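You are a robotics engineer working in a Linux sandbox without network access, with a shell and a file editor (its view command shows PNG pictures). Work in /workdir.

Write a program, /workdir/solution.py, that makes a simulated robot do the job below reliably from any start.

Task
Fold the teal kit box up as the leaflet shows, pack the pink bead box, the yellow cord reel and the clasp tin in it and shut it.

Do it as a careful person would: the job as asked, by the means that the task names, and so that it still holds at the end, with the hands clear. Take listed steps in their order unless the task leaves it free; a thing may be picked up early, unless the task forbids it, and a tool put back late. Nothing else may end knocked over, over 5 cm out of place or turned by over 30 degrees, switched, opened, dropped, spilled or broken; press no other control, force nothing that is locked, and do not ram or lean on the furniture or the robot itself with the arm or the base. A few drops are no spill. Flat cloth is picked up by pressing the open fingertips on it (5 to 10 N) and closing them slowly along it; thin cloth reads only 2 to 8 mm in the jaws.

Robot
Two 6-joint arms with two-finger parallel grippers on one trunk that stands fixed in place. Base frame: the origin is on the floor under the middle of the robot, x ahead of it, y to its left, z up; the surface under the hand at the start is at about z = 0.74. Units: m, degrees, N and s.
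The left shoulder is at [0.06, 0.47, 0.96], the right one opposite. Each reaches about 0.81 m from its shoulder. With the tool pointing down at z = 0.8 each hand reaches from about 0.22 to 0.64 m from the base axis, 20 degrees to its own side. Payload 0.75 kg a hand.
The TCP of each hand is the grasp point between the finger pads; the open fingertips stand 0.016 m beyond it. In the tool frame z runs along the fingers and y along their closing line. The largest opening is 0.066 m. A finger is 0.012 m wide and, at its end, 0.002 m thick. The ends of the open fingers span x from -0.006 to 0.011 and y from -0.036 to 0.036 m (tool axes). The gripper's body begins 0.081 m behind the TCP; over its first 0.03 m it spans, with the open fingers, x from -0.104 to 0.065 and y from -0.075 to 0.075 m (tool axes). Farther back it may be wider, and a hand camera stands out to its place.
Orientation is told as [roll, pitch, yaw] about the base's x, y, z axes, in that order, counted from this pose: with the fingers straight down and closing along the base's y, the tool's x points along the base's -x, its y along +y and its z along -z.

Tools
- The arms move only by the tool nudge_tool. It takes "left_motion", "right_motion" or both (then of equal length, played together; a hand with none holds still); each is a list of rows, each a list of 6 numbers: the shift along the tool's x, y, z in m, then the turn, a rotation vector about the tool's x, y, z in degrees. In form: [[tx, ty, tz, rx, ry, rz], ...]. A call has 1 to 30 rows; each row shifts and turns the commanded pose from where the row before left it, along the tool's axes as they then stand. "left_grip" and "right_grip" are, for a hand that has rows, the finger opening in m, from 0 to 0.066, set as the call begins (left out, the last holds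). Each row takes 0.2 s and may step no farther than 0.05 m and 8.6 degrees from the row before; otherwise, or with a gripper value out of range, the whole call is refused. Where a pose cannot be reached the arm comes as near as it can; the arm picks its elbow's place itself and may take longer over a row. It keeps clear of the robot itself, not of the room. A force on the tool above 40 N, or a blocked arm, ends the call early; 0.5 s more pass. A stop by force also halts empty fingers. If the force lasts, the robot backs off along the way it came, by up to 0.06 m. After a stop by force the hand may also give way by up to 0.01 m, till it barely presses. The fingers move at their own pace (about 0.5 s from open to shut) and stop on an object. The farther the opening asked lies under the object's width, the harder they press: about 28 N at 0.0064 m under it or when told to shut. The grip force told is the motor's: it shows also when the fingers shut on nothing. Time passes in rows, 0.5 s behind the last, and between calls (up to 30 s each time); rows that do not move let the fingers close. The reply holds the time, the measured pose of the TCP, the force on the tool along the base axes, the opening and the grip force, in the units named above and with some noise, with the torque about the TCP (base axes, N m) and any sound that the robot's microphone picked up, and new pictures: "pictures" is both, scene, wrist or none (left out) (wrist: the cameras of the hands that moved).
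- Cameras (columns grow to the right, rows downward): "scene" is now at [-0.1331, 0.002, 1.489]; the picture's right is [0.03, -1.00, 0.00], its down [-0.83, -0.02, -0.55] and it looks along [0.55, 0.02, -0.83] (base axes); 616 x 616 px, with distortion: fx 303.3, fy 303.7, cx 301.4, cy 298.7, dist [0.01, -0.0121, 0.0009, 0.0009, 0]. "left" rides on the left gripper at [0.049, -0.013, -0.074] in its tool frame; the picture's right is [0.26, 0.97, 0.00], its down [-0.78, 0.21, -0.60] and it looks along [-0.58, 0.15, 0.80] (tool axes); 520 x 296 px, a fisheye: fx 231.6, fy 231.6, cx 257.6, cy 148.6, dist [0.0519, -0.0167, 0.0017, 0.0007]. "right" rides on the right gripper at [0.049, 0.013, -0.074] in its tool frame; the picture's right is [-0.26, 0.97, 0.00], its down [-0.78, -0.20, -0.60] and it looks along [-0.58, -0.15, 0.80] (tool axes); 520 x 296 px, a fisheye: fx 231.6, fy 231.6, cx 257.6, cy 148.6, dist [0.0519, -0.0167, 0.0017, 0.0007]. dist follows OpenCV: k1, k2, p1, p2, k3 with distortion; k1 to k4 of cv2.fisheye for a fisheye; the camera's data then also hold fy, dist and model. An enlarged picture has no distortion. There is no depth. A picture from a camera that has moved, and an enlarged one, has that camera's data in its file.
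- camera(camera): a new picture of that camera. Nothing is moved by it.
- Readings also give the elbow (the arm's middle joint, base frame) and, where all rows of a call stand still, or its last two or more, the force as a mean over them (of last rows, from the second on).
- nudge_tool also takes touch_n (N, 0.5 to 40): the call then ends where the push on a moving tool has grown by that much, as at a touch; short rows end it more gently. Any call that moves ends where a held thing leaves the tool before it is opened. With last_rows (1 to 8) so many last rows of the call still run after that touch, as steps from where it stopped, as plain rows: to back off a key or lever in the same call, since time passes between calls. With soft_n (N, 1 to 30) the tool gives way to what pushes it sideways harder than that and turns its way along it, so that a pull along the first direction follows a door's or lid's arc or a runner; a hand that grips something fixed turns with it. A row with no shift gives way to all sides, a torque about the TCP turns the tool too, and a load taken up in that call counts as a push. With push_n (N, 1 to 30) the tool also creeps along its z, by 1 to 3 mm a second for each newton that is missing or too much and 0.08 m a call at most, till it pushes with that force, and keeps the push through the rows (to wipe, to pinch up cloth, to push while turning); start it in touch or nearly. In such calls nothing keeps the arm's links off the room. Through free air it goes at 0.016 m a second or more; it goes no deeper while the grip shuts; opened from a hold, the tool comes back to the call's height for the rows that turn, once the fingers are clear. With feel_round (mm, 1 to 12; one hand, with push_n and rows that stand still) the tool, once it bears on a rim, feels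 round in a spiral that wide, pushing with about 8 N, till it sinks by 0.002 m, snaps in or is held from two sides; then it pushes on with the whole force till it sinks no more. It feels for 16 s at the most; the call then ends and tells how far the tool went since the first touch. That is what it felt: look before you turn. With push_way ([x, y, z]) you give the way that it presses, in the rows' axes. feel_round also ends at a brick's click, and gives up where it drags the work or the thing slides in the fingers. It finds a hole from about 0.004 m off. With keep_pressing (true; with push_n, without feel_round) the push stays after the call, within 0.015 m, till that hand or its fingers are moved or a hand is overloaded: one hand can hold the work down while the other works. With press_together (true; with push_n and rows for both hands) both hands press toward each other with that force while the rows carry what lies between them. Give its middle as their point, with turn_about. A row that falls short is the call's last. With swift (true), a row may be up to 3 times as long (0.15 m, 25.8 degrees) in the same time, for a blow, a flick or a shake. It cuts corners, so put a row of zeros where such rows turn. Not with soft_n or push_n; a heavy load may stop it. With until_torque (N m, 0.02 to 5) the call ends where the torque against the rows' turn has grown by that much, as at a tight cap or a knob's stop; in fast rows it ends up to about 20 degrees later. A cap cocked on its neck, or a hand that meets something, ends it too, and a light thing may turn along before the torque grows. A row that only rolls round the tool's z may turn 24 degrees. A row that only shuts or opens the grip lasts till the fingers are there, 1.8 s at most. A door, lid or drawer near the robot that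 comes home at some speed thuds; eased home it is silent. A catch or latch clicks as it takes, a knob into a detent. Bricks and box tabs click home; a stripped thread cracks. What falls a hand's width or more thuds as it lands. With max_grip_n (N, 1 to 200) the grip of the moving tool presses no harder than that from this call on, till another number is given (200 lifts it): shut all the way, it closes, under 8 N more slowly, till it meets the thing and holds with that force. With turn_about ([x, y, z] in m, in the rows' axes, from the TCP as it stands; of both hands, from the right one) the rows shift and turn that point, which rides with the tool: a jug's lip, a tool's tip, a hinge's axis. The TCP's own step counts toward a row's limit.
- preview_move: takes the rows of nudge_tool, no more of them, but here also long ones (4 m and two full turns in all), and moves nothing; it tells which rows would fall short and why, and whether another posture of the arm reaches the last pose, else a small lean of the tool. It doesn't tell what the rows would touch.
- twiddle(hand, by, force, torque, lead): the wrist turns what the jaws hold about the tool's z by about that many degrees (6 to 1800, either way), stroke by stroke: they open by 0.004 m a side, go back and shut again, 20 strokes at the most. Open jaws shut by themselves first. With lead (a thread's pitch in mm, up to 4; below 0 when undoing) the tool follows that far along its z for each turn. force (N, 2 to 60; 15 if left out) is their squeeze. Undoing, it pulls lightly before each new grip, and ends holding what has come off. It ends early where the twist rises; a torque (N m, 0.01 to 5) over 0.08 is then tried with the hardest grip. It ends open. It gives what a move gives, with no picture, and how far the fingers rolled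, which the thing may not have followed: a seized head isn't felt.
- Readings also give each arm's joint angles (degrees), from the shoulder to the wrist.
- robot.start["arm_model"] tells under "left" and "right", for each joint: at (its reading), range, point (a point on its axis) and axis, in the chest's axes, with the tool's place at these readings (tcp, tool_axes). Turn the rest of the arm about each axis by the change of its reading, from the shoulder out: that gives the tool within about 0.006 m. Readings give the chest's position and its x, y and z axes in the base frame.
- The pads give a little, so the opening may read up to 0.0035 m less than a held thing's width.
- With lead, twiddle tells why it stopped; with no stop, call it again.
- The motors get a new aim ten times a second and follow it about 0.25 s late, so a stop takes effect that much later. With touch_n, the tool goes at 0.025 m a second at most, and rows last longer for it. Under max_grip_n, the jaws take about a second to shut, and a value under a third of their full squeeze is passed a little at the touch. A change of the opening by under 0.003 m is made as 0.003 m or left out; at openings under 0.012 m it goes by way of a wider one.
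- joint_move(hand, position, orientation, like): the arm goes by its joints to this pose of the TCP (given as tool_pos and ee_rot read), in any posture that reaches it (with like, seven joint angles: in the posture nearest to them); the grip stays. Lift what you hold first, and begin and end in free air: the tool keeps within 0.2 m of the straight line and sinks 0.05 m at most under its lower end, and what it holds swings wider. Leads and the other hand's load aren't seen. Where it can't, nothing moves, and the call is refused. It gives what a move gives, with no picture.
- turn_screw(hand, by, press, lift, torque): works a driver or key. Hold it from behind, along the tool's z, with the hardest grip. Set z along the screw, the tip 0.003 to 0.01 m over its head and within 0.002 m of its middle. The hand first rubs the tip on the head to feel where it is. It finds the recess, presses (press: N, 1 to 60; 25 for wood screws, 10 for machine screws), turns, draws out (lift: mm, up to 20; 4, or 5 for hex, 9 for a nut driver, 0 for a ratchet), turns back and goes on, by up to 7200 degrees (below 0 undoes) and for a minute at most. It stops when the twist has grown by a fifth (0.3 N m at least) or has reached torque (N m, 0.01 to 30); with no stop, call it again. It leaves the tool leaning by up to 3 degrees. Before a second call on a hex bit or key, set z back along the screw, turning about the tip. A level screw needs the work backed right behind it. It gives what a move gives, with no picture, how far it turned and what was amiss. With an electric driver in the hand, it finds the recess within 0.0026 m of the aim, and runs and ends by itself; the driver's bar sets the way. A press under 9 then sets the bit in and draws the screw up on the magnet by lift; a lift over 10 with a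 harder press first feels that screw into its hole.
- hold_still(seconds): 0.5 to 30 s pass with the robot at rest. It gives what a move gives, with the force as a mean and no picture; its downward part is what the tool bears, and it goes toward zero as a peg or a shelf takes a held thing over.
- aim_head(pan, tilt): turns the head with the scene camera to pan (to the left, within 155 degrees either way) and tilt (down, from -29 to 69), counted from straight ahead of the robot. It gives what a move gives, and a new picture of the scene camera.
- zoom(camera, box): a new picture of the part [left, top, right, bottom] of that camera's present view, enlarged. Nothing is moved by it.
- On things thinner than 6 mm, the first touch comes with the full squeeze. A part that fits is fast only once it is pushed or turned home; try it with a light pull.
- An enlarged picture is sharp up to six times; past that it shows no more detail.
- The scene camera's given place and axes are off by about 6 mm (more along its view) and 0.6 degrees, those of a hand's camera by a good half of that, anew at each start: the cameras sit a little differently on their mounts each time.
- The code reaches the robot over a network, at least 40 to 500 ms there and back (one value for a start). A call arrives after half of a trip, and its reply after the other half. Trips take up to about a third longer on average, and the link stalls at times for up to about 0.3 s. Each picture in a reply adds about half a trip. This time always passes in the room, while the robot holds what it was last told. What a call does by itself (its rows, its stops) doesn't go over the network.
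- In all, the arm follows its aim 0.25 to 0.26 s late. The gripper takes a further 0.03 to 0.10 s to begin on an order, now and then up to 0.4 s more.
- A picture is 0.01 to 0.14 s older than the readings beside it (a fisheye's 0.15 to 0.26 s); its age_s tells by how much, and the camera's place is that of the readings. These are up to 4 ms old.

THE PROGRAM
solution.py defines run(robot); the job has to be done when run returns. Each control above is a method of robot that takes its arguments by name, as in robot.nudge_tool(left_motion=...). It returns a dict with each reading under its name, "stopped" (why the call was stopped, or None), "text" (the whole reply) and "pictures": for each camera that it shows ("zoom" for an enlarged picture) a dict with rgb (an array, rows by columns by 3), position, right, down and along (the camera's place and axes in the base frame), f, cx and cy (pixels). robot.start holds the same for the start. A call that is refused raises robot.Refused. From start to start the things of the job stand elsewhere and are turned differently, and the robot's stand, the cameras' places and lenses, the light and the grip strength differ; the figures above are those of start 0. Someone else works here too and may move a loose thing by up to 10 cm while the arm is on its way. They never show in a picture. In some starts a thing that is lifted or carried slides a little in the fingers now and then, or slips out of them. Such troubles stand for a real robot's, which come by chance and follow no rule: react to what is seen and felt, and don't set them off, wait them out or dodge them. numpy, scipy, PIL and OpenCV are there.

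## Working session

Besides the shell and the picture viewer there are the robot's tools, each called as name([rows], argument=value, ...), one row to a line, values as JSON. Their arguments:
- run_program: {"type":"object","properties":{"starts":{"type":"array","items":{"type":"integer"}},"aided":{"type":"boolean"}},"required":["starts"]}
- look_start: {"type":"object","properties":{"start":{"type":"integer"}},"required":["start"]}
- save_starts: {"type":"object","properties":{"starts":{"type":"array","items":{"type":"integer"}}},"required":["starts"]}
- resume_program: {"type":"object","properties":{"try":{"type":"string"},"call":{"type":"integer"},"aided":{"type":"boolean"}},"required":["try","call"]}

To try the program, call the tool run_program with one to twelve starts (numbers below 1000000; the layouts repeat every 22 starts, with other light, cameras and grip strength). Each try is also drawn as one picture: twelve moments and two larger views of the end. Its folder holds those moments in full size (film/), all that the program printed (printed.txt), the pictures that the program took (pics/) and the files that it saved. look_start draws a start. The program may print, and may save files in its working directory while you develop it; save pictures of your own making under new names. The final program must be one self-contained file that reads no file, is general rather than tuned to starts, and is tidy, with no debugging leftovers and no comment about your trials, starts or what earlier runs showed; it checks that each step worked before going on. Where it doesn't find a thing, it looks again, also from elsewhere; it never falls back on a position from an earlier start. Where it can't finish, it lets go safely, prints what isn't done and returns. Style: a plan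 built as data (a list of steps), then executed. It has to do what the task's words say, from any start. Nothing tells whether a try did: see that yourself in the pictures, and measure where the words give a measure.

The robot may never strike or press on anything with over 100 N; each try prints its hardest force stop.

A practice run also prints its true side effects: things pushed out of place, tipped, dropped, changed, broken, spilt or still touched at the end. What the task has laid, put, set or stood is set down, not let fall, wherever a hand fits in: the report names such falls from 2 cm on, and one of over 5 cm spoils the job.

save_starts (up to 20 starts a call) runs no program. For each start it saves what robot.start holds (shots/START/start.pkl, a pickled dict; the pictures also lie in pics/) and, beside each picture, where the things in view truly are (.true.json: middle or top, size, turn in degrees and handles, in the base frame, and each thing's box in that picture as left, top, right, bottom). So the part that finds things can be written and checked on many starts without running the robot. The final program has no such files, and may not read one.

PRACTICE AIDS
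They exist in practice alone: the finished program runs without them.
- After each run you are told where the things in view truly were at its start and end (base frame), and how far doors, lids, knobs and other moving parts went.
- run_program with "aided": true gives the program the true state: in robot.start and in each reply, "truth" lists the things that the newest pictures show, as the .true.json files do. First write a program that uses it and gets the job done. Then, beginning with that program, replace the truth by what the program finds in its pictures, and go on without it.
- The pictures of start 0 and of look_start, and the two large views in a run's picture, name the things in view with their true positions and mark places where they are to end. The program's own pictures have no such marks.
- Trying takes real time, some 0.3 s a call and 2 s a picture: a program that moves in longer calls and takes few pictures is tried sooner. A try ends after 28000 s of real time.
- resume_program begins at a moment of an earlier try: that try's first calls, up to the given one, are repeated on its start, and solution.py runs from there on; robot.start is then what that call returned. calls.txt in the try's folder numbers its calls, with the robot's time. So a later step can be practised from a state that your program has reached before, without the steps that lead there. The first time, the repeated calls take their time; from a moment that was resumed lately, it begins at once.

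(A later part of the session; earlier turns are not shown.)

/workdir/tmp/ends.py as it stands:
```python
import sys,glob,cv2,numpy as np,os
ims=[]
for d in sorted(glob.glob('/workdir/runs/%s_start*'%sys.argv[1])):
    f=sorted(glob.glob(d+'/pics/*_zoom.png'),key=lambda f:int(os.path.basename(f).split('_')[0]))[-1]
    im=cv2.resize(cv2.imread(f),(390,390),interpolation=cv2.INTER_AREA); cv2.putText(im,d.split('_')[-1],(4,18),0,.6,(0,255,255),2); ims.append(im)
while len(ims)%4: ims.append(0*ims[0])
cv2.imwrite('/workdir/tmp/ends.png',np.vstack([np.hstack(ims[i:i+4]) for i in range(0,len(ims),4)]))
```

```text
truly, parts that move: teal kit box right front ear turns from 90 (shut) to 0 (open) degrees: -0 at the start, -7.5 to 167.7 on the way, 89.6 at the end; teal kit box inner wall turns from 90 (shut) to 0 (open) degrees: -0 at the start, -0 to 109.7 on the way, 86.4 at the end; teal kit box right lid wing turns from 90 (shut) to 0 (open) degrees: 0 at the start, 0 to 161.4 on the way, 88.6 at the end; teal kit box right back ear turns from 90 (shut) to 0 (open) degrees: 0 at the start, -7.5 to 166.9 on the way, 89.5 at the end; teal kit box wall top turns from 90 (shut) to 0 (open) degrees: -0 at the start, -0.5 to 98.3 on the way, 92.8 at the end; teal kit box back wall turns from 90 (shut) to 0 (open) degrees: -0 at the start, -0.5 to 90.5 on the way, 87.7 at the end; teal kit box lid turns from 90 (shut) to 0 (open) degrees: 0 at the start, -1.5 to 94.3 on the way, 94.3 at the end; teal kit box front wall turns from 90 (shut) to 0 (open) degrees: -0 at the start, -2.5 to 90.9 on the way, 89.5 at the end
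done: find and measure the blank
done: clear the work area
done: loosen the inner wall
done: fold the far side up
done: fold the near side up
done: set the far side upright
done: fold the front ears in
done: fold the back ears in
done: check that the work area is clear
done: fold the front wall up and lock the inner wall
done: fold the far wing up
done: fold the near wing up
done: fold the flap up
done: fold the back wall up
done: pack the pink bead box
done: pack the yellow cord reel
done: pack the clasp tin
done: shut the lid

start 224: the program ran to its end; ended at 1485 s after 981 calls; force stops 0; side effects: none; picture: runs/114_start224/film.png
truly, at the start (base frame, m): teal kit box middle [0.429, 0.093, 0.741], turned 157.0 degrees; pink bead box middle [0.539, 0.351, 0.75], turned 62.0 degrees; teal kit box inside top [0.428, 0.091, 0.743], turned 157.0 degrees; yellow cord reel middle [0.405, 0.453, 0.75], turned 139.0 degrees; clasp tin middle [0.463, -0.356, 0.749], turned -74.0 degrees; teal kit box right front ear middle [0.37, 0.241, 0.741], turned to -0.0 degrees (shut 90.0, open 0.0); teal kit box wall top middle [0.486, 0.224, 0.741], turned to -0.0 degrees (shut 90.0, open 0.0); teal kit box inner wall middle [0.497, 0.251, 0.741], turned to -0.0 degrees (shut 90.0, open 0.0); teal kit box front wall middle [0.474, 0.197, 0.741], turned to -0.0 degrees (shut 90.0, open 0.0); teal kit box right lid wing middle [0.245, -0.073, 0.741], turned to 0.0 degrees (shut 90.0, open 0.0); teal kit box lid middle [0.341, -0.11, 0.741], turned to 0.0 degrees (shut 90.0, open 0.0); teal kit box right back ear middle [0.28, 0.034, 0.741], turned to 0.0 degrees (shut 90.0, open 0.0); teal kit box right side middle [0.325, 0.138, 0.741], turned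 to 0.0 degrees (shut 90.0, open 0.0); teal kit box back wall middle [0.384, -0.011, 0.741], turned to -0.0 degrees (shut 90.0, open 0.0); teal kit box lid flap middle [0.3, -0.205, 0.741], turned to 0.0 degrees (shut 90.0, open 0.0); teal kit box left lid wing middle [0.434, -0.154, 0.741], turned to 0.0 degrees (shut 90.0, open 0.0)
truly, at the end (base frame, m): teal kit box middle [0.398, 0.056, 0.741], turned 179.0 degrees; teal kit box inside top [0.398, 0.054, 0.743], turned 179.0 degrees; yellow cord reel middle [0.443, 0.066, 0.753], turned 128.0 degrees; resin bangle middle [0.53, -0.68, 0.889], turned 0.0 degrees; teal kit box wall top middle [0.4, 0.14, 0.794], turned to 93.9 degrees (shut 90.0, open 0.0); teal kit box right front ear middle [0.343, 0.141, 0.768], turned to 89.6 degrees (shut 90.0, open 0.0); teal kit box front wall middle [0.4, 0.143, 0.768], turned to 89.5 degrees (shut 90.0, open 0.0); teal kit box inner wall middle [0.4, 0.136, 0.768], turned to 85.3 degrees (shut 90.0, open 0.0); teal kit box lid flap middle [0.4, 0.131, 0.766], turned to 85.2 degrees (shut 90.0, open 0.0); resin bangle middle [0.53, -0.82, 0.889], turned 0.0 degrees
truly, parts that move: teal kit box right front ear turns from 90 (shut) to 0 (open) degrees: -0 at the start, -4.7 to 166.8 on the way, 89.6 at the end; teal kit box wall top turns from 90 (shut) to 0 (open) degrees: -0 at the start, -4.9 to 98.1 on the way, 93.9 at the end; teal kit box inner wall turns from 90 (shut) to 0 (open) degrees: -0 at the start, -0 to 100.3 on the way, 85.3 at the end; teal kit box front wall turns from 90 (shut) to 0 (open) degrees: -0 at the start, -2.1 to 90.7 on the way, 89.5 at the end; teal kit box right lid wing turns from 90 (shut) to 0 (open) degrees: 0 at the start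, 0 to 161.7 on the way, 90.3 at the end; teal kit box lid turns from 90 (shut) to 0 (open) degrees: 0 at the start, -1.5 to 94.6 on the way, 94.5 at the end; teal kit box right back ear turns from 90 (shut) to 0 (open) degrees: 0 at the start, -4.8 to 165.9 on the way, 89.5 at the end; teal kit box right side turns from 90 (shut) to 0 (open) degrees: 0 at the start, 0 to 138.6 on the way, 89.7 at the end
done: find and measure the blank
done: clear the work area
done: loosen the inner wall
done: fold the far side up
done: fold the near side up
done: set the far side upright
done: fold the front ears in
done: fold the back ears in
done: check that the work area is clear
done: fold the front wall up and lock the inner wall
done: fold the far wing up
done: fold the near wing up
done: fold the flap up
done: fold the back wall up
done: pack the pink bead box
done: pack the yellow cord reel
done: pack the clasp tin
done: shut the lid

start 225: the program ran to its end; ended at 1363 s after 974 calls; force stops 0; side effects: none; picture: runs/114_start225/film.png
truly, at the start (base frame, m): teal kit box middle [0.446, -0.091, 0.741], turned -174.0 degrees; pink bead box middle [0.437, 0.188, 0.75], turned 10.0 degrees; teal kit box inside top [0.447, -0.093, 0.743], turned -174.0 degrees; yellow cord reel middle [0.56, 0.31, 0.75], turned -118.0 degrees; clasp tin middle [0.508, -0.548, 0.749], turned 82.0 degrees; teal kit box inner wall middle [0.429, 0.081, 0.741], turned to -0.0 degrees (shut 90.0, open 0.0); teal kit box wall top middle [0.432, 0.052, 0.741], turned to -0.0 degrees (shut 90.0, open 0.0); teal kit box front wall middle [0.435, 0.022, 0.741], turned to -0.0 degrees (shut 90.0, open 0.0); teal kit box right front ear middle [0.323, 0.01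, 0.741], turned to -0.0 degrees (shut 90.0, open 0.0); teal kit box right back ear middle [0.345, -0.214, 0.741], turned to 0.0 degrees (shut 90.0, open 0.0); teal kit box right lid wing middle [0.367, -0.325, 0.741], turned to 0.0 degrees (shut 90.0, open 0.0); teal kit box back wall middle [0.458, -0.204, 0.741], turned to -0.0 degrees (shut 90.0, open 0.0); teal kit box lid middle [0.469, -0.311, 0.741], turned to 0.0 degrees (shut 90.0, open 0.0); teal kit box left front ear middle [0.547, 0.032, 0.741], turned to -0.0 degrees (shut 90.0, open 0.0); teal kit box right side middle [0.334, -0.102, 0.741], turned to 0.0 degrees (shut 90.0, open 0.0); teal kit box lid flap middle [0.479, -0.414, 0.741], turned to 0.0 degrees (shut 90.0, open 0.0)
truly, at the end (base frame, m): teal kit box middle [0.404, 0.056, 0.741], turned 180.0 degrees; teal kit box inside top [0.404, 0.054, 0.743], turned 180.0 degrees; yellow cord reel middle [0.448, 0.066, 0.753], turned -108.0 degrees; teal kit box wall top middle [0.405, 0.139, 0.794], turned to 91.6 degrees (shut 90.0, open 0.0); teal kit box right front ear middle [0.347, 0.14, 0.768], turned to 89.6 degrees (shut 90.0, open 0.0); wooden rod middle [0.525, 0.78, 0.825], turned -90.0 degrees; teal kit box front wall middle [0.405, 0.143, 0.768], turned to 89.5 degrees (shut 90.0, open 0.0); teal kit box inner wall middle [0.405, 0.136, 0.768], turned to 87.6 degrees (shut 90.0, open 0.0); teal kit box lid flap middle [0.405, 0.131, 0.766], turned to 85.3 degrees (shut 90.0, open 0.0); wooden rod middle [0.525, 0.825, 0.825], turned -90.0 degrees
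truly, parts that move: teal kit box inner wall turns from 90 (shut) to 0 (open) degrees: -0 at the start, -0 to 104.1 on the way, 87.6 at the end; teal kit box wall top turns from 90 (shut) to 0 (open) degrees: -0 at the start, -0.7 to 98.1 on the way, 91.6 at the end; teal kit box front wall turns from 90 (shut) to 0 (open) degrees: -0 at the start, -0.3 to 90.9 on the way, 89.5 at the end; teal kit box right front ear turns from 90 (shut) to 0 (open) degrees: -0 at the start, -8.7 to 164.8 on the way, 89.6 at the end; teal kit box right back ear turns from 90 (shut) to 0 (open) degrees: 0 at the start, -8.8 to 167.2 on the way, 89.5 at the end; teal kit box right lid wing turns from 90 (shut) to 0 (open) degrees: 0 at the start, 0 to 160.3 on the way, 89.4 at the end; teal kit box back wall turns from 90 (shut) to 0 (open) degrees: -0 at the start, -0.7 to 90.5 on the way, 87.7 at the end; teal kit box lid turns from 90 (shut) to 0 (open) degrees: 0 at the start, -1.5 to 94.5 on the way, 94.5 at the end
done: find and measure the blank
done: clear the work area
done: loosen the inner wall
done: fold the far side up
done: fold the near side up
done: set the far side upright
done: fold the front ears in
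done: fold the back ears in
done: check that the work area is clear
done: fold the front wall up and lock the inner wall
done: fold the far wing up
done: fold the near wing up
done: fold the flap up
done: fold the back wall up
done: pack the pink bead box
done: pack the yellow cord reel
done: pack the clasp tin
done: shut the lid

start 227: the program ran to its end; ended at 1342 s after 1026 calls; force stops 0; side effects: none; picture: runs/114_start227/film.png
truly, at the start (base frame, m): teal kit box middle [0.493, 0.036, 0.741], turned -179.0 degrees; pink bead box middle [0.445, 0.3, 0.75], turned 83.0 degrees; teal kit box inside top [0.493, 0.034, 0.743], turned -179.0 degrees; yellow cord reel middle [0.688, 0.299, 0.75], turned 67.0 degrees; clasp tin middle [0.388, -0.459, 0.749], turned -107.0 degrees; teal kit box right front ear middle [0.377, 0.146, 0.741], turned to -0.0 degrees (shut 90.0, open 0.0); teal kit box inner wall middle [0.489, 0.208, 0.741], turned to -0.0 degrees (shut 90.0, open 0.0); teal kit box wall top middle [0.489, 0.179, 0.741], turned to -0.0 degrees (shut 90.0, open 0.0); teal kit box front wall middle [0.49, 0.149, 0.741], turned to -0.0 degrees (shut 90.0, open 0.0); teal kit box right side middle [0.38, 0.033, 0.741], turned to -0.0 degrees (shut 90.0, open 0.0); teal kit box left front ear middle [0.603, 0.151, 0.741], turned to -0.0 degrees (shut 90.0, open 0.0); teal kit box right back ear middle [0.383, -0.079, 0.741], turned to 0.0 degrees (shut 90.0, open 0.0); teal kit box right lid wing middle [0.396, -0.191, 0.741], turned to 0.0 degrees (shut 90.0, open 0.0); teal kit box left side middle [0.606, 0.038, 0.741], turned to -0.0 degrees (shut 90.0, open 0.0); teal kit box back wall middle [0.496, -0.078,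 0.741], turned to -0.0 degrees (shut 90.0, open 0.0); teal kit box lid middle [0.498, -0.186, 0.741], turned to 0.0 degrees (shut 90.0, open 0.0)
truly, at the end (base frame, m): teal kit box middle [0.408, 0.061, 0.741], turned -178.0 degrees; teal kit box inside top [0.408, 0.06, 0.743], turned -178.0 degrees; yellow cord reel middle [0.447, 0.077, 0.753], turned 79.0 degrees; teal kit box wall top middle [0.405, 0.145, 0.794], turned to 91.3 degrees (shut 90.0, open 0.0); teal kit box right front ear middle [0.348, 0.143, 0.768], turned to 89.6 degrees (shut 90.0, open 0.0); teal kit box front wall middle [0.405, 0.148, 0.768], turned to 89.5 degrees (shut 90.0, open 0.0); teal kit box inner wall middle [0.405, 0.141, 0.768], turned to 88.0 degrees (shut 90.0, open 0.0); teal kit box lid flap middle [0.406, 0.136, 0.766], turned to 85.3 degrees (shut 90.0, open 0.0)
truly, parts that move: teal kit box right front ear turns from 90 (shut) to 0 (open) degrees: -0 at the start, -16.2 to 164.6 on the way, 89.6 at the end; teal kit box inner wall turns from 90 (shut) to 0 (open) degrees: -0 at the start, -0 to 113.2 on the way, 88 at the end; teal kit box wall top turns from 90 (shut) to 0 (open) degrees: -0 at the start, -0 to 98 on the way, 91.3 at the end; teal kit box front wall turns from 90 (shut) to 0 (open) degrees: -0 at the start, -0.2 to 91 on the way, 89.5 at the end; teal kit box right side turns from 90 (shut) to 0 (open) degrees: -0 at the start, -0 to 144.1 on the way, 89.8 at the end; teal kit box left front ear turns from 90 (shut) to 0 (open) degrees: -0 at the start, -27.2 to 163.2 on the way, 89.6 at the end; teal kit box right back ear turns from 90 (shut) to 0 (open) degrees: 0 at the start, -16.4 to 166.2 on the way, 89.5 at the end; teal kit box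 right lid wing turns from 90 (shut) to 0 (open) degrees: 0 at the start, 0 to 157.1 on the way, 88.1 at the end
trouble (find and measure the blank): the right camera does not show its fingertips
done: find and measure the blank
done: clear the work area
done: loosen the inner wall
done: fold the far side up
done: fold the near side up
done: set the far side upright
done: fold the front ears in
done: fold the back ears in
done: check that the work area is clear
done: fold the front wall up and lock the inner wall
done: fold the far wing up
done: fold the near wing up
done: fold the flap up
done: fold the back wall up
done: pack the pink bead box
done: pack the yellow cord reel
done: pack the clasp tin
done: shut the lid

start 232: the program ran to its end; ended at 1676 s after 919 calls; force stops 0; side effects: none; picture: runs/114_start232/film.png
truly, at the start (base frame, m): teal kit box middle [0.396, -0.041, 0.741], turned 175.0 degrees; pink bead box middle [0.558, 0.284, 0.75], turned -122.0 degrees; teal kit box inside top [0.395, -0.043, 0.743], turned 175.0 degrees; yellow cord reel middle [0.307, 0.268, 0.75], turned -45.0 degrees; clasp tin middle [0.39, -0.469, 0.749], turned 48.0 degrees; teal kit box lid middle [0.376, -0.261, 0.741], turned to 0.0 degrees (shut 90.0, open 0.0); teal kit box back wall middle [0.386, -0.154, 0.741], turned to -0.0 degrees (shut 90.0, open 0.0); teal kit box right front ear middle [0.293, 0.081, 0.741], turned to -0.0 degrees (shut 90.0, open 0.0); teal kit box left lid wing middle [0.478, -0.274, 0.741], turned to 0.0 degrees (shut 90.0, open 0.0); teal kit box wall top middle [0.408, 0.102, 0.741], turned to -0.0 degrees (shut 90.0, open 0.0); teal kit box inner wall middle [0.411, 0.131, 0.741], turned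 to -0.0 degrees (shut 90.0, open 0.0); teal kit box front wall middle [0.406, 0.072, 0.741], turned to -0.0 degrees (shut 90.0, open 0.0); teal kit box left back ear middle [0.498, -0.163, 0.741], turned to 0.0 degrees (shut 90.0, open 0.0); teal kit box right lid wing middle [0.274, -0.256, 0.741], turned to 0.0 degrees (shut 90.0, open 0.0); teal kit box right back ear middle [0.273, -0.143, 0.741], turned to 0.0 degrees (shut 90.0, open 0.0); teal kit box lid flap middle [0.367, -0.364, 0.741], turned to 0.0 degrees (shut 90.0, open 0.0)
truly, at the end (base frame, m): teal kit box middle [0.393, 0.065, 0.741], turned -179.0 degrees; teal kit box inside top [0.393, 0.063, 0.743], turned -179.0 degrees; yellow cord reel middle [0.435, 0.077, 0.753], turned -35.0 degrees; wooden rod middle [0.425, 0.78, 0.825], turned -90.0 degrees; teal kit box wall top middle [0.391, 0.148, 0.794], turned to 90.7 degrees (shut 90.0, open 0.0); teal kit box right front ear middle [0.334, 0.147, 0.768], turned to 89.6 degrees (shut 90.0, open 0.0); teal kit box front wall middle [0.391, 0.151, 0.768], turned to 89.5 degrees (shut 90.0, open 0.0); wooden rod middle [0.425, 0.825, 0.825], turned -90.0 degrees; teal kit box inner wall middle [0.391, 0.144, 0.768], turned to 88.5 degrees (shut 90.0, open 0.0); teal kit box lid flap middle [0.391, 0.14, 0.766], turned to 85.4 degrees (shut 90.0, open 0.0); rod stand middle [0.425, 0.825, 0.753], turned -90.0 degrees; wooden rod middle [0.425, 0.87, 0.825], turned -90.0 degrees
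truly, parts that move: teal kit box lid turns from 90 (shut) to 0 (open) degrees: 0 at the start, -1.2 to 94.4 on the way, 94.4 at the end; teal kit box back wall turns from 90 (shut) to 0 (open) degrees: -0 at the start, -0.5 to 90.5 on the way, 87.7 at the end; teal kit box right front ear turns from 90 (shut) to 0 (open) degrees: -0 at the start, -10.5 to 166.9 on the way, 89.6 at the end; teal kit box left lid wing turns from 90 (shut) to 0 (open) degrees: 0 at the start, 0 to 163 on the way, 89.9 at the end; teal kit box wall top turns from 90 (shut) to 0 (open) degrees: -0 at the start, -5 to 98.2 on the way, 90.7 at the end; teal kit box inner wall turns from 90 (shut) to 0 (open) degrees: -0 at the start, -0 to 111.6 on the way, 88.5 at the end; teal kit box front wall turns from 90 (shut) to 0 (open) degrees: -0 at the start, -2.3 to 90.6 on the way, 89.5 at the end; teal kit box left back ear turns from 90 (shut) to 0 (open) degrees: 0 at the start, -33.2 to 165.6 on the way, 89.5 at the end
done: find and measure the blank
done: clear the work area
done: loosen the inner wall
done: fold the far side up
done: fold the near side up
done: set the far side upright
done: fold the front ears in
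done: fold the back ears in
done: check that the work area is clear
done: fold the front wall up and lock the inner wall
done: fold the far wing up
done: fold the near wing up
done: fold the flap up
done: fold the back wall up
done: pack the pink bead box
done: pack the yellow cord reel
done: pack the clasp tin
done: shut the lid

start 233: the program ran to its end; ended at 1652 s after 1018 calls; force stops 0; side effects: none; picture: runs/114_start233/film.png
truly, at the start (base frame, m): teal kit box middle [0.414, 0.115, 0.741], turned 174.0 degrees; pink bead box middle [0.323, 0.427, 0.75], turned -92.0 degrees; teal kit box inside top [0.414, 0.114, 0.743], turned 174.0 degrees; yellow cord reel middle [0.602, 0.328, 0.75], turned -23.0 degrees; clasp tin middle [0.599, -0.318, 0.749], turned -133.0 degrees; teal kit box lid middle [0.39, -0.105, 0.741], turned to 0.0 degrees (shut 90.0, open 0.0); teal kit box right lid wing middle [0.288, -0.097, 0.741], turned to 0.0 degrees (shut 90.0, open 0.0); teal kit box back wall middle [0.402, 0.003, 0.741], turned to -0.0 degrees (shut 90.0, open 0.0); teal kit box right back ear middle [0.289, 0.016, 0.741], turned to 0.0 degrees (shut 90.0, open 0.0); teal kit box lid flap middle [0.379, -0.208, 0.741], turned to 0.0 degrees (shut 90.0, open 0.0); teal kit box left lid wing middle [0.492, -0.119, 0.741], turned to 0.0 degrees (shut 90.0, open 0.0); teal kit box left back ear middle [0.514, -0.009, 0.741], turned to 0.0 degrees (shut 90.0, open 0.0); teal kit box right front ear middle [0.314, 0.239, 0.741], turned to -0.0 degrees (shut 90.0, open 0.0); teal kit box right side middle [0.301, 0.128, 0.741], turned to -0.0 degrees (shut 90.0, open 0.0); teal kit box front wall middle [0.426, 0.228, 0.741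], turned to -0.0 degrees (shut 90.0, open 0.0); teal kit box wall top middle [0.429, 0.258, 0.741], turned to -0.0 degrees (shut 90.0, open 0.0)
truly, at the end (base frame, m): teal kit box middle [0.389, 0.073, 0.741], turned -179.0 degrees; teal kit box inside top [0.389, 0.071, 0.743], turned -179.0 degrees; yellow cord reel middle [0.43, 0.082, 0.753], turned -13.0 degrees; resin bangle middle [0.53, -0.68, 0.889], turned 0.0 degrees; teal kit box wall top middle [0.388, 0.156, 0.794], turned to 93.0 degrees (shut 90.0, open 0.0); teal kit box right front ear middle [0.331, 0.155, 0.768], turned to 89.6 degrees (shut 90.0, open 0.0); teal kit box front wall middle [0.388, 0.16, 0.768], turned to 89.5 degrees (shut 90.0, open 0.0); teal kit box inner wall middle [0.388, 0.152, 0.768], turned to 86.2 degrees (shut 90.0, open 0.0); teal kit box lid flap middle [0.388, 0.148, 0.767], turned to 85.6 degrees (shut 90.0, open 0.0); resin bangle middle [0.53, -0.82, 0.889], turned 0.0 degrees
truly, parts that move: teal kit box lid turns from 90 (shut) to 0 (open) degrees: 0 at the start, -1.6 to 94.2 on the way, 94.2 at the end; teal kit box right lid wing turns from 90 (shut) to 0 (open) degrees: 0 at the start, 0 to 158.2 on the way, 88 at the end; teal kit box back wall turns from 90 (shut) to 0 (open) degrees: -0 at the start, -0.6 to 90.5 on the way, 87.7 at the end; teal kit box right back ear turns from 90 (shut) to 0 (open) degrees: 0 at the start, -5.2 to 167.5 on the way, 89.5 at the end; teal kit box lid flap turns from 90 (shut) to 0 (open) degrees: 0 at the start, 0 to 135.7 on the way, 85.6 at the end; teal kit box left lid wing turns from 90 (shut) to 0 (open) degrees: 0 at the start, 0 to 157.1 on the way, 88 at the end; teal kit box left back ear turns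 from 90 (shut) to 0 (open) degrees: 0 at the start, -30.1 to 166.5 on the way, 89.5 at the end; teal kit box right front ear turns from 90 (shut) to 0 (open) degrees: -0 at the start, -5.4 to 165.8 on the way, 89.6 at the end
done: find and measure the blank
done: clear the work area
done: loosen the inner wall
done: fold the far side up
done: fold the near side up
done: set the far side upright
done: fold the front ears in
done: fold the back ears in
done: check that the work area is clear
done: fold the front wall up and lock the inner wall
done: fold the far wing up
done: fold the near wing up
done: fold the flap up
done: fold the back wall up
done: pack the pink bead box
done: pack the yellow cord reel
done: pack the clasp tin
done: shut the lid

start 234: the program ran to its end; ended at 1389 s after 1019 calls; force stops 0; side effects: none; picture: runs/114_start234/film.png
truly, at the start (base frame, m): teal kit box middle [0.46, 0.003, 0.741], turned -176.0 degrees; pink bead box middle [0.471, 0.276, 0.75], turned 37.0 degrees; teal kit box inside top [0.46, 0.001, 0.743], turned -176.0 degrees; yellow cord reel middle [0.478, 0.402, 0.75], turned -57.0 degrees; clasp tin middle [0.425, -0.452, 0.749], turned -38.0 degrees; teal kit box inner wall middle [0.449, 0.175, 0.741], turned to -0.0 degrees (shut 90.0, open 0.0); teal kit box right front ear middle [0.34, 0.108, 0.741], turned to -0.0 degrees (shut 90.0, open 0.0); teal kit box wall top middle [0.451, 0.145, 0.741], turned to -0.0 degrees (shut 90.0, open 0.0); teal kit box right back ear middle [0.354, -0.117, 0.741], turned to 0.0 degrees (shut 90.0, open 0.0); teal kit box front wall middle [0.453, 0.116, 0.741], turned to -0.0 degrees (shut 90.0, open 0.0); teal kit box right side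 middle [0.347, -0.005, 0.741], turned to -0.0 degrees (shut 90.0, open 0.0); teal kit box back wall middle [0.467, -0.111, 0.741], turned to -0.0 degrees (shut 90.0, open 0.0); teal kit box right lid wing middle [0.372, -0.228, 0.741], turned to 0.0 degrees (shut 90.0, open 0.0); teal kit box lid middle [0.474, -0.218, 0.741], turned to 0.0 degrees (shut 90.0, open 0.0); teal kit box left front ear middle [0.566, 0.122, 0.741], turned to -0.0 degrees (shut 90.0, open 0.0); teal kit box left back ear middle [0.58, -0.103, 0.741], turned to 0.0 degrees (shut 90.0, open 0.0)
truly, at the end (base frame, m): teal kit box middle [0.404, 0.06, 0.741], turned 180.0 degrees; teal kit box inside top [0.404, 0.058, 0.743], turned 180.0 degrees; yellow cord reel middle [0.447, 0.07, 0.753], turned -45.0 degrees; teal kit box wall top middle [0.404, 0.144, 0.794], turned to 93.9 degrees (shut 90.0, open 0.0); teal kit box right front ear middle [0.347, 0.144, 0.768], turned to 89.6 degrees (shut 90.0, open 0.0); teal kit box front wall middle [0.404, 0.147, 0.768], turned to 89.5 degrees (shut 90.0, open 0.0); teal kit box inner wall middle [0.404, 0.14, 0.768], turned to 85.3 degrees (shut 90.0, open 0.0); teal kit box lid flap middle [0.404, 0.135, 0.767], turned to 85.6 degrees (shut 90.0, open 0.0); resin bangle middle [0.58, -0.78, 0.889], turned 0.0 degrees
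truly, parts that move: teal kit box inner wall turns from 90 (shut) to 0 (open) degrees: -0 at the start, -0 to 99.9 on the way, 85.3 at the end; teal kit box right front ear turns from 90 (shut) to 0 (open) degrees: -0 at the start, -8.1 to 166.4 on the way, 89.6 at the end; teal kit box wall top turns from 90 (shut) to 0 (open) degrees: -0 at the start, -0 to 98.2 on the way, 93.9 at the end; teal kit box right back ear turns from 90 (shut) to 0 (open) degrees: 0 at the start, -8.1 to 166 on the way, 89.5 at the end; teal kit box front wall turns from 90 (shut) to 0 (open) degrees: -0 at the start, -0.2 to 90.7 on the way, 89.5 at the end; teal kit box right side turns from 90 (shut) to 0 (open) degrees: -0 at the start, -0 to 140.5 on the way, 89.7 at the end; teal kit box back wall turns from 90 (shut) to 0 (open) degrees: -0 at the start, -0.5 to 90.5 on the way, 87.7 at the end; teal kit box right lid wing turns from 90 (shut) to 0 (open) degrees: 0 at the start, 0 to 158.8 on the way, 88.1 at the end
done: find and measure the blank
done: clear the work area
done: loosen the inner wall
done: fold the far side up
done: fold the near side up
done: set the far side upright
done: fold the front ears in
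done: fold the back ears in
done: check that the work area is clear
done: fold the front wall up and lock the inner wall
done: fold the far wing up
done: fold the near wing up
done: fold the flap up
done: fold the back wall up
done: pack the pink bead box
done: pack the yellow cord reel
done: pack the clasp tin
done: shut the lid

start 237: the program ran to its end; ended at 1676 s after 941 calls; force stops 0; side effects: none; picture: runs/114_start237/film.png
truly, at the start (base frame, m): teal kit box middle [0.412, -0.098, 0.741], turned 175.0 degrees; pink bead box middle [0.556, 0.135, 0.75], turned 0.0 degrees; teal kit box inside top [0.412, -0.1, 0.743], turned 175.0 degrees; yellow cord reel middle [0.486, 0.297, 0.75], turned 177.0 degrees; clasp tin middle [0.529, -0.469, 0.749], turned -178.0 degrees; teal kit box right side middle [0.299, -0.089, 0.741], turned to -0.0 degrees (shut 90.0, open 0.0); teal kit box right back ear middle [0.29, -0.201, 0.741], turned to 0.0 degrees (shut 90.0, open 0.0); teal kit box back wall middle [0.403, -0.211, 0.741], turned to -0.0 degrees (shut 90.0, open 0.0); teal kit box right front ear middle [0.309, 0.024, 0.741], turned to -0.0 degrees (shut 90.0, open 0.0); teal kit box right lid wing middle [0.291, -0.313, 0.741], turned to 0.0 degrees (shut 90.0, open 0.0); teal kit box front wall middle [0.421, 0.015, 0.741], turned to -0.0 degrees (shut 90.0, open 0.0); teal kit box lid middle [0.394, -0.318, 0.741], turned to 0.0 degrees (shut 90.0, open 0.0); teal kit box left side middle [0.525, -0.107, 0.741], turned to -0.0 degrees (shut 90.0, open 0.0); teal kit box left back ear middle [0.515, -0.219, 0.741], turned to 0.0 degrees (shut 90.0, open 0.0); teal kit box inner wall middle [0.426, 0.074, 0.741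], turned to -0.0 degrees (shut 90.0, open 0.0); teal kit box wall top middle [0.424, 0.045, 0.741], turned to -0.0 degrees (shut 90.0, open 0.0)
truly, at the end (base frame, m): teal kit box middle [0.383, 0.073, 0.741], turned -179.0 degrees; teal kit box inside top [0.383, 0.072, 0.743], turned -179.0 degrees; yellow cord reel middle [0.427, 0.085, 0.753], turned -170.0 degrees; teal kit box wall top middle [0.381, 0.157, 0.794], turned to 93.6 degrees (shut 90.0, open 0.0); wooden rod middle [0.475, 0.78, 0.825], turned -90.0 degrees; teal kit box right front ear middle [0.323, 0.155, 0.768], turned to 89.6 degrees (shut 90.0, open 0.0); teal kit box front wall middle [0.381, 0.16, 0.768], turned to 89.5 degrees (shut 90.0, open 0.0); teal kit box inner wall middle [0.381, 0.153, 0.768], turned to 85.6 degrees (shut 90.0, open 0.0); teal kit box lid flap middle [0.381, 0.149, 0.766], turned to 85.3 degrees (shut 90.0, open 0.0); wooden rod middle [0.475, 0.825, 0.825], turned -90.0 degrees
truly, parts that move: teal kit box right side turns from 90 (shut) to 0 (open) degrees: -0 at the start, -0 to 136.5 on the way, 89.6 at the end; teal kit box right back ear turns from 90 (shut) to 0 (open) degrees: 0 at the start, -3.5 to 167.3 on the way, 89.5 at the end; teal kit box back wall turns from 90 (shut) to 0 (open) degrees: -0 at the start, -0.3 to 90.5 on the way, 87.7 at the end; teal kit box right front ear turns from 90 (shut) to 0 (open) degrees: -0 at the start, -3.5 to 165.4 on the way, 89.6 at the end; teal kit box right lid wing turns from 90 (shut) to 0 (open) degrees: 0 at the start, 0 to 161.5 on the way, 89.1 at the end; teal kit box front wall turns from 90 (shut) to 0 (open) degrees: -0 at the start, -0.2 to 90.8 on the way, 89.5 at the end; teal kit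 box lid turns from 90 (shut) to 0 (open) degrees: 0 at the start, -1.8 to 94.5 on the way, 94.5 at the end; teal kit box left side turns from 90 (shut) to 0 (open) degrees: -0 at the start, -0 to 149.5 on the way, 89.7 at the end
done: find and measure the blank
done: clear the work area
done: loosen the inner wall
done: fold the far side up
done: fold the near side up
done: set the far side upright
done: fold the front ears in
done: fold the back ears in
done: check that the work area is clear
done: fold the front wall up and lock the inner wall
done: fold the far wing up
done: fold the near wing up
done: fold the flap up
done: fold the back wall up
done: pack the pink bead box
done: pack the yellow cord reel
trouble (pack the clasp tin): the clasp tin is not in the fingers
done: pack the clasp tin
done: shut the lid

start 239: the program ran to its end; ended at 1486 s after 1137 calls; force stops 0; side effects: none; picture: runs/114_start239/film.png
truly, at the start (base frame, m): teal kit box middle [0.316, 0.027, 0.741], turned 148.0 degrees; pink bead box middle [0.469, 0.272, 0.75], turned 26.0 degrees; teal kit box inside top [0.315, 0.025, 0.743], turned 148.0 degrees; yellow cord reel middle [0.544, 0.19, 0.75], turned 179.0 degrees; clasp tin middle [0.366, -0.345, 0.749], turned -89.0 degrees; teal kit box right front ear middle [0.279, 0.182, 0.741], turned to -0.0 degrees (shut 90.0, open 0.0); teal kit box front wall middle [0.375, 0.123, 0.741], turned to -0.0 degrees (shut 90.0, open 0.0); teal kit box wall top middle [0.391, 0.149, 0.741], turned to -0.0 degrees (shut 90.0, open 0.0); teal kit box back wall middle [0.257, -0.07, 0.741], turned to -0.0 degrees (shut 90.0, open 0.0); teal kit box inner wall middle [0.406, 0.174, 0.741], turned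 to -0.0 degrees (shut 90.0, open 0.0); teal kit box right side middle [0.22, 0.086, 0.741], turned to 0.0 degrees (shut 90.0, open 0.0); teal kit box left back ear middle [0.353, -0.128, 0.741], turned to 0.0 degrees (shut 90.0, open 0.0); teal kit box lid middle [0.2, -0.162, 0.741], turned to -0.0 degrees (shut 90.0, open 0.0); teal kit box right back ear middle [0.161, -0.01, 0.741], turned to 0.0 degrees (shut 90.0, open 0.0); teal kit box left side middle [0.412, -0.032, 0.741], turned to -0.0 degrees (shut 90.0, open 0.0); teal kit box left lid wing middle [0.286, -0.218, 0.741], turned to 0.0 degrees (shut 90.0, open 0.0)
truly, at the end (base frame, m): teal kit box middle [0.39, 0.061, 0.741], turned 179.0 degrees; yellow cord reel middle [0.433, 0.071, 0.753], turned -172.0 degrees; resin bangle middle [0.43, -0.83, 0.889], turned 0.0 degrees; teal kit box wall top middle [0.392, 0.144, 0.794], turned to 90.8 degrees (shut 90.0, open 0.0); teal kit box right front ear middle [0.335, 0.145, 0.768], turned to 89.6 degrees (shut 90.0, open 0.0); teal kit box front wall middle [0.392, 0.148, 0.768], turned to 89.5 degrees (shut 90.0, open 0.0); wooden rod middle [0.375, 0.83, 0.825], turned -90.0 degrees; teal kit box inner wall middle [0.392, 0.14, 0.768], turned to 88.4 degrees (shut 90.0, open 0.0); teal kit box lid flap middle [0.392, 0.136, 0.767], turned to 85.5 degrees (shut 90.0, open 0.0); wooden rod middle [0.375, 0.875, 0.825], turned -90.0 degrees
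truly, parts that move: teal kit box right front ear turns from 90 (shut) to 0 (open) degrees: -0 at the start, -13.3 to 166.1 on the way, 89.6 at the end; teal kit box front wall turns from 90 (shut) to 0 (open) degrees: -0 at the start, -0.2 to 90.6 on the way, 89.5 at the end; teal kit box wall top turns from 90 (shut) to 0 (open) degrees: -0 at the start, -0.1 to 98.3 on the way, 90.8 at the end; teal kit box back wall turns from 90 (shut) to 0 (open) degrees: -0 at the start, -0.9 to 90.5 on the way, 87.7 at the end; teal kit box inner wall turns from 90 (shut) to 0 (open) degrees: -0 at the start, -0 to 110.1 on the way, 88.4 at the end; teal kit box right side turns from 90 (shut) to 0 (open) degrees: 0 at the start, 0 to 142.9 on the way, 90.2 at the end; teal kit box left back ear turns from 90 (shut) to 0 (open) degrees: 0 at the start, -41.8 to 164.2 on the way, 89.5 at the end; teal kit box lid turns from 90 (shut) to 0 (open) degrees: -0 at the start, -1.6 to 94.2 on the way, 94.2 at the end
done: find and measure the blank
done: clear the work area
done: loosen the inner wall
done: fold the far side up
done: fold the near side up
done: set the far side upright
done: fold the front ears in
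done: fold the back ears in
done: check that the work area is clear
done: fold the front wall up and lock the inner wall
done: fold the far wing up
done: fold the near wing up
done: fold the flap up
done: fold the back wall up
done: pack the pink bead box
done: pack the yellow cord reel
done: pack the clasp tin
done: shut the lid

start 240: the program ran to its end; ended at 1356 s after 1010 calls; force stops 0; side effects: none; picture: runs/114_start240/film.png
truly, at the start (base frame, m): teal kit box middle [0.459, 0.112, 0.741], turned 179.0 degrees; pink bead box middle [0.312, 0.377, 0.75], turned 144.0 degrees; teal kit box inside top [0.459, 0.11, 0.743], turned 179.0 degrees; yellow cord reel middle [0.618, 0.348, 0.75], turned 151.0 degrees; clasp tin middle [0.494, -0.376, 0.749], turned 155.0 degrees; teal kit box right lid wing middle [0.35, -0.11, 0.741], turned to 0.0 degrees (shut 90.0, open 0.0); teal kit box right back ear middle [0.343, 0.002, 0.741], turned to 0.0 degrees (shut 90.0, open 0.0); teal kit box right front ear middle [0.349, 0.227, 0.741], turned to -0.0 degrees (shut 90.0, open 0.0); teal kit box lid middle [0.453, -0.109, 0.741], turned to 0.0 degrees (shut 90.0, open 0.0); teal kit box back wall middle [0.456, -0.001, 0.741], turned to -0.0 degrees (shut 90.0, open 0.0); teal kit box front wall middle [0.462, 0.225, 0.741], turned to -0.0 degrees (shut 90.0, open 0.0); teal kit box wall top middle [0.462, 0.255, 0.741], turned to -0.0 degrees (shut 90.0, open 0.0); teal kit box right side middle [0.346, 0.115, 0.741], turned to -0.0 degrees (shut 90.0, open 0.0); teal kit box inner wall middle [0.463, 0.284, 0.741], turned to -0.0 degrees (shut 90.0, open 0.0); teal kit box lid flap middle [0.45, -0.213, 0.741], turned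 to 0.0 degrees (shut 90.0, open 0.0); teal kit box left lid wing middle [0.555, -0.115, 0.741], turned to 0.0 degrees (shut 90.0, open 0.0)
truly, at the end (base frame, m): teal kit box middle [0.393, 0.059, 0.741], turned -178.0 degrees; teal kit box inside top [0.393, 0.058, 0.743], turned -178.0 degrees; yellow cord reel middle [0.437, 0.071, 0.753], turned 162.0 degrees; resin bangle middle [0.53, -0.78, 0.889], turned 0.0 degrees; teal kit box wall top middle [0.39, 0.143, 0.794], turned to 92.0 degrees (shut 90.0, open 0.0); teal kit box right front ear middle [0.333, 0.141, 0.768], turned to 89.6 degrees (shut 90.0, open 0.0); teal kit box front wall middle [0.39, 0.146, 0.768], turned to 89.5 degrees (shut 90.0, open 0.0); teal kit box inner wall middle [0.39, 0.139, 0.768], turned to 87.2 degrees (shut 90.0, open 0.0); teal kit box lid flap middle [0.391, 0.135, 0.766], turned to 85.4 degrees (shut 90.0, open 0.0)
truly, parts that move: teal kit box right lid wing turns from 90 (shut) to 0 (open) degrees: 0 at the start, 0 to 157.7 on the way, 88.1 at the end; teal kit box right back ear turns from 90 (shut) to 0 (open) degrees: 0 at the start, -7.7 to 165.8 on the way, 89.5 at the end; teal kit box right front ear turns from 90 (shut) to 0 (open) degrees: -0 at the start, -7.7 to 164.9 on the way, 89.6 at the end; teal kit box lid turns from 90 (shut) to 0 (open) degrees: 0 at the start, -1.4 to 94.4 on the way, 94.4 at the end; teal kit box back wall turns from 90 (shut) to 0 (open) degrees: -0 at the start, -0.5 to 90.5 on the way, 87.9 at the end; teal kit box front wall turns from 90 (shut) to 0 (open) degrees: -0 at the start, -0.2 to 90.7 on the way, 89.5 at the end; teal kit box wall top turns from 90 (shut) to 0 (open) degrees: -0 at the start, -0 to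 98 on the way, 92 at the end; teal kit box right side turns from 90 (shut) to 0 (open) degrees: -0 at the start, -0 to 139.1 on the way, 89.7 at the end
done: find and measure the blank
done: clear the work area
done: loosen the inner wall
done: fold the far side up
done: fold the near side up
done: set the far side upright
done: fold the front ears in
done: fold the back ears in
done: check that the work area is clear
done: fold the front wall up and lock the inner wall
done: fold the far wing up
trouble (fold the near wing up): the near wing springs back to 82 degrees
done: fold the near wing up
done: fold the flap up
done: fold the back wall up
done: pack the pink bead box
done: pack the yellow cord reel
done: pack the clasp tin
done: shut the lid
```

```bash
cd /workdir; python3 tmp/ends.py 114; cat dev3/mock.py | head -60; ls runs/114_start220/pics/*.png | sed 's/.*\///' | sort -n | tail -20 | tr '\n' ' '
```

```text
"""dry run without the simulator: kinematics only, ideal box"""
import sys,pickle,time,traceback; sys.path.insert(0,'/workdir/dev3')
import whole as W
from whole import *
np.set_printoptions(precision=0,suppress=True,linewidth=200)
LAY=pickle.load(open('/workdir/tmp/layouts.pkl','rb'))
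def seg(a,b,n=6): return np.linspace(a,b,n)
BODY=np.vstack([seg([-40,-78,-74],[-40,78,-74]),seg([25,-78,-74],[25,78,-74]),seg([-40,-78,-109],[-40,78,-109]),seg([25,-78,-109],[25,78,-109]),[[65,-20,-72],[65,20,-72],[65,0,-92]],seg([-105,-25,-99],[-105,25,-99],3),seg([-105,-25,-144],[-105,25,-144],3),seg([-70,0,-99],[-70,0,-144],2),seg([0,0,-110],[0,0,-230])])
class Robot:
    class Refused(Exception): pass
    def __init__(s,n):
        s.start=pickle.load(open(f'/workdir/shots/{n}/start.pkl','rb')); s.A={h:Arm(h) for h in('left','right')}; s.calls=0; s.rows=0; s.worst={}; s.step=''; s.held=None; s.job=None
        for a in s.A.values(): a.read(s.start); a.cmd=a.forward(a.q); a.w=66
    def note(s,k,v):
        if v<s.worst.get(k,(1e9,))[0]: s.worst[k]=(round(v),s.step+':%d'%[f.lineno for f in traceback.extract_stack() if 'whole' in f.filename][0])
    def pts(s,a):
        p,R=a.forward(a.q); f=np.array([[4,sd*(a.w/2+b*.3),16-b] for sd in(1,-1) for b in range(0,80,15)]); _,_,P=a.chain(a.q)
        h=p+np.vstack([BODY,f])@R.T; up=UP*max(0,TABLE+2-h[len(BODY):,2].min()); return h+up,seg(P[2],P[3],8)+up
    def check(s,a,travel):
        (h1,f1),(h2,f2)=[s.pts(b) for b in s.A.values()]; d=lambda x,y:np.linalg.norm(x[:,None]-y,axis=2).min()
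        s.note('hands'+' shut'*('shut' in s.step),min(d(h1,h2),d(h1,f2)-30,d(f1,h2)-30,d(f1,f2)-60)); J=s.job
        if J and J.near:
            s.note('leaflet'+'T'*travel,J.room(a.forward(a.q))); h=s.pts(a)[0]
            s.note('body z',h[:len(BODY),2].min()-TABLE)
            if travel and 'measure' not in s.step:
                o=np.vstack([seg(p,q,10) for ol in J.box.outlines() for p,q in zip(ol,np.roll(ol,1,0))]); s.note('boxT',d(h,o))
            if travel: s.note('zT',h[:,2].min()-TABLE)
            s.note('platform',min([p[0] for p in h if p[2]<840]+[999]))
    def actual(s,a,q): return q-SLACK-SAG*a.torques(q,UP,(0,0,-140.))
    def reply(s):
        r={'stopped':None,'text':'click','t':s.calls}; s.calls+=1
        for h,a in s.A.items():
            p,R=a.forward(a.q); r.update({h+'_tool_pos':list(p/1000),h+'_ee_rot':list(Rotation.from_matrix(R@DOWN_POSE).as_euler('xyz',degrees=True)),h+'_joint angles':list(np.insert(a.q,2,0)),h+'_wrist_force':[0,0,12.],h+'_opening':a.w/1000})
        return r
    def joint_move(s,hand,position,orientation,like):
        a=s.A[hand]; q=np.delete(like,2); a.cmd=a.forward(q)
        for a.q in np.linspace(a.q,s.actual(a,q),10): s.check(a,True)
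        return s.reply()
    def nudge_tool(s,**k):
        H=[h for h in s.A if h+'_motion' in k]; assert len({len(k[h+'_motion']) for h in H})==1 and len(k[H[0]+'_motion'])<=30
        for i in range(len(k[H[0]+'_motion'])):
          for h in H:
            a=s.A[h]; r=k[h+'_motion'][i]
            if h+'_grip' in k: a.w=max(1000*k[h+'_grip'],s.held or 0)
            assert np.linalg.norm(r[:3])<=.05 and np.linalg.norm(r[3:])<=8.6; s.rows+=1
            a.cmd=(a.cmd[0]+a.cmd[1]@r[:3]*1000,a.cmd[1]@turn_of(r[3:])); a.q=s.actual(a,a.inverse(a.cmd)); s.check(a,False)
        if len(H)==2: s.job.box=s.job.box.placed(*s.goal)
        return s.reply()
    def hold_still(s,seconds): return s.reply()
class FakeView:
    def from_above(s,h):
        n,f,e=s.B; x,y=GROUND[...,0],GROUND[...,1]; t=(x>n)&(x<n+480)&(y>-620)&(y<560)&~((x>f)&(y>e[0])&(y<e[1]))
        for c,_ in s.I.values(): t&=np.hypot(x-c[0],y-c[1])>35
        return {'table':t,'teal':t&False}
def go(n,verbose=False,jitter=None):
    L=LAY[n]; rb=Robot(n); T={}; I={k:(v[0].copy(),v[1]) for k,v in L['items'].items()}; V=FakeView(); near,foot,ends=L['bounds']; mid=np.mean(ends); V.B=(near,foot,(min(ends[0],mid-150),max(ends[1],min(mid+150,170)))); V.I=I; pics=[0]; moves=[]
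    if jitter is not None:
        for k in I: I[k]=(I[k][0]+np.r_[jitter.uniform(-60,60,2),0],jitter.uniform(0,180))
    class Eyes(W.RealEyes):
        def __init__(s,rig):
1032_zoom.png 1033_zoom.png 1036_zoom.png 1037_zoom.png 1038_zoom.png 1039_zoom.png 1051_zoom.png 1052_zoom.png 1055_zoom.png 1056_zoom.png 1057_zoom.png 1058_zoom.png 1069_zoom.png 1070_zoom.png 1073_zoom.png 1074_zoom.png 1076_zoom.png 1077_zoom.png 1088_zoom.png 1089_zoom.png 
```

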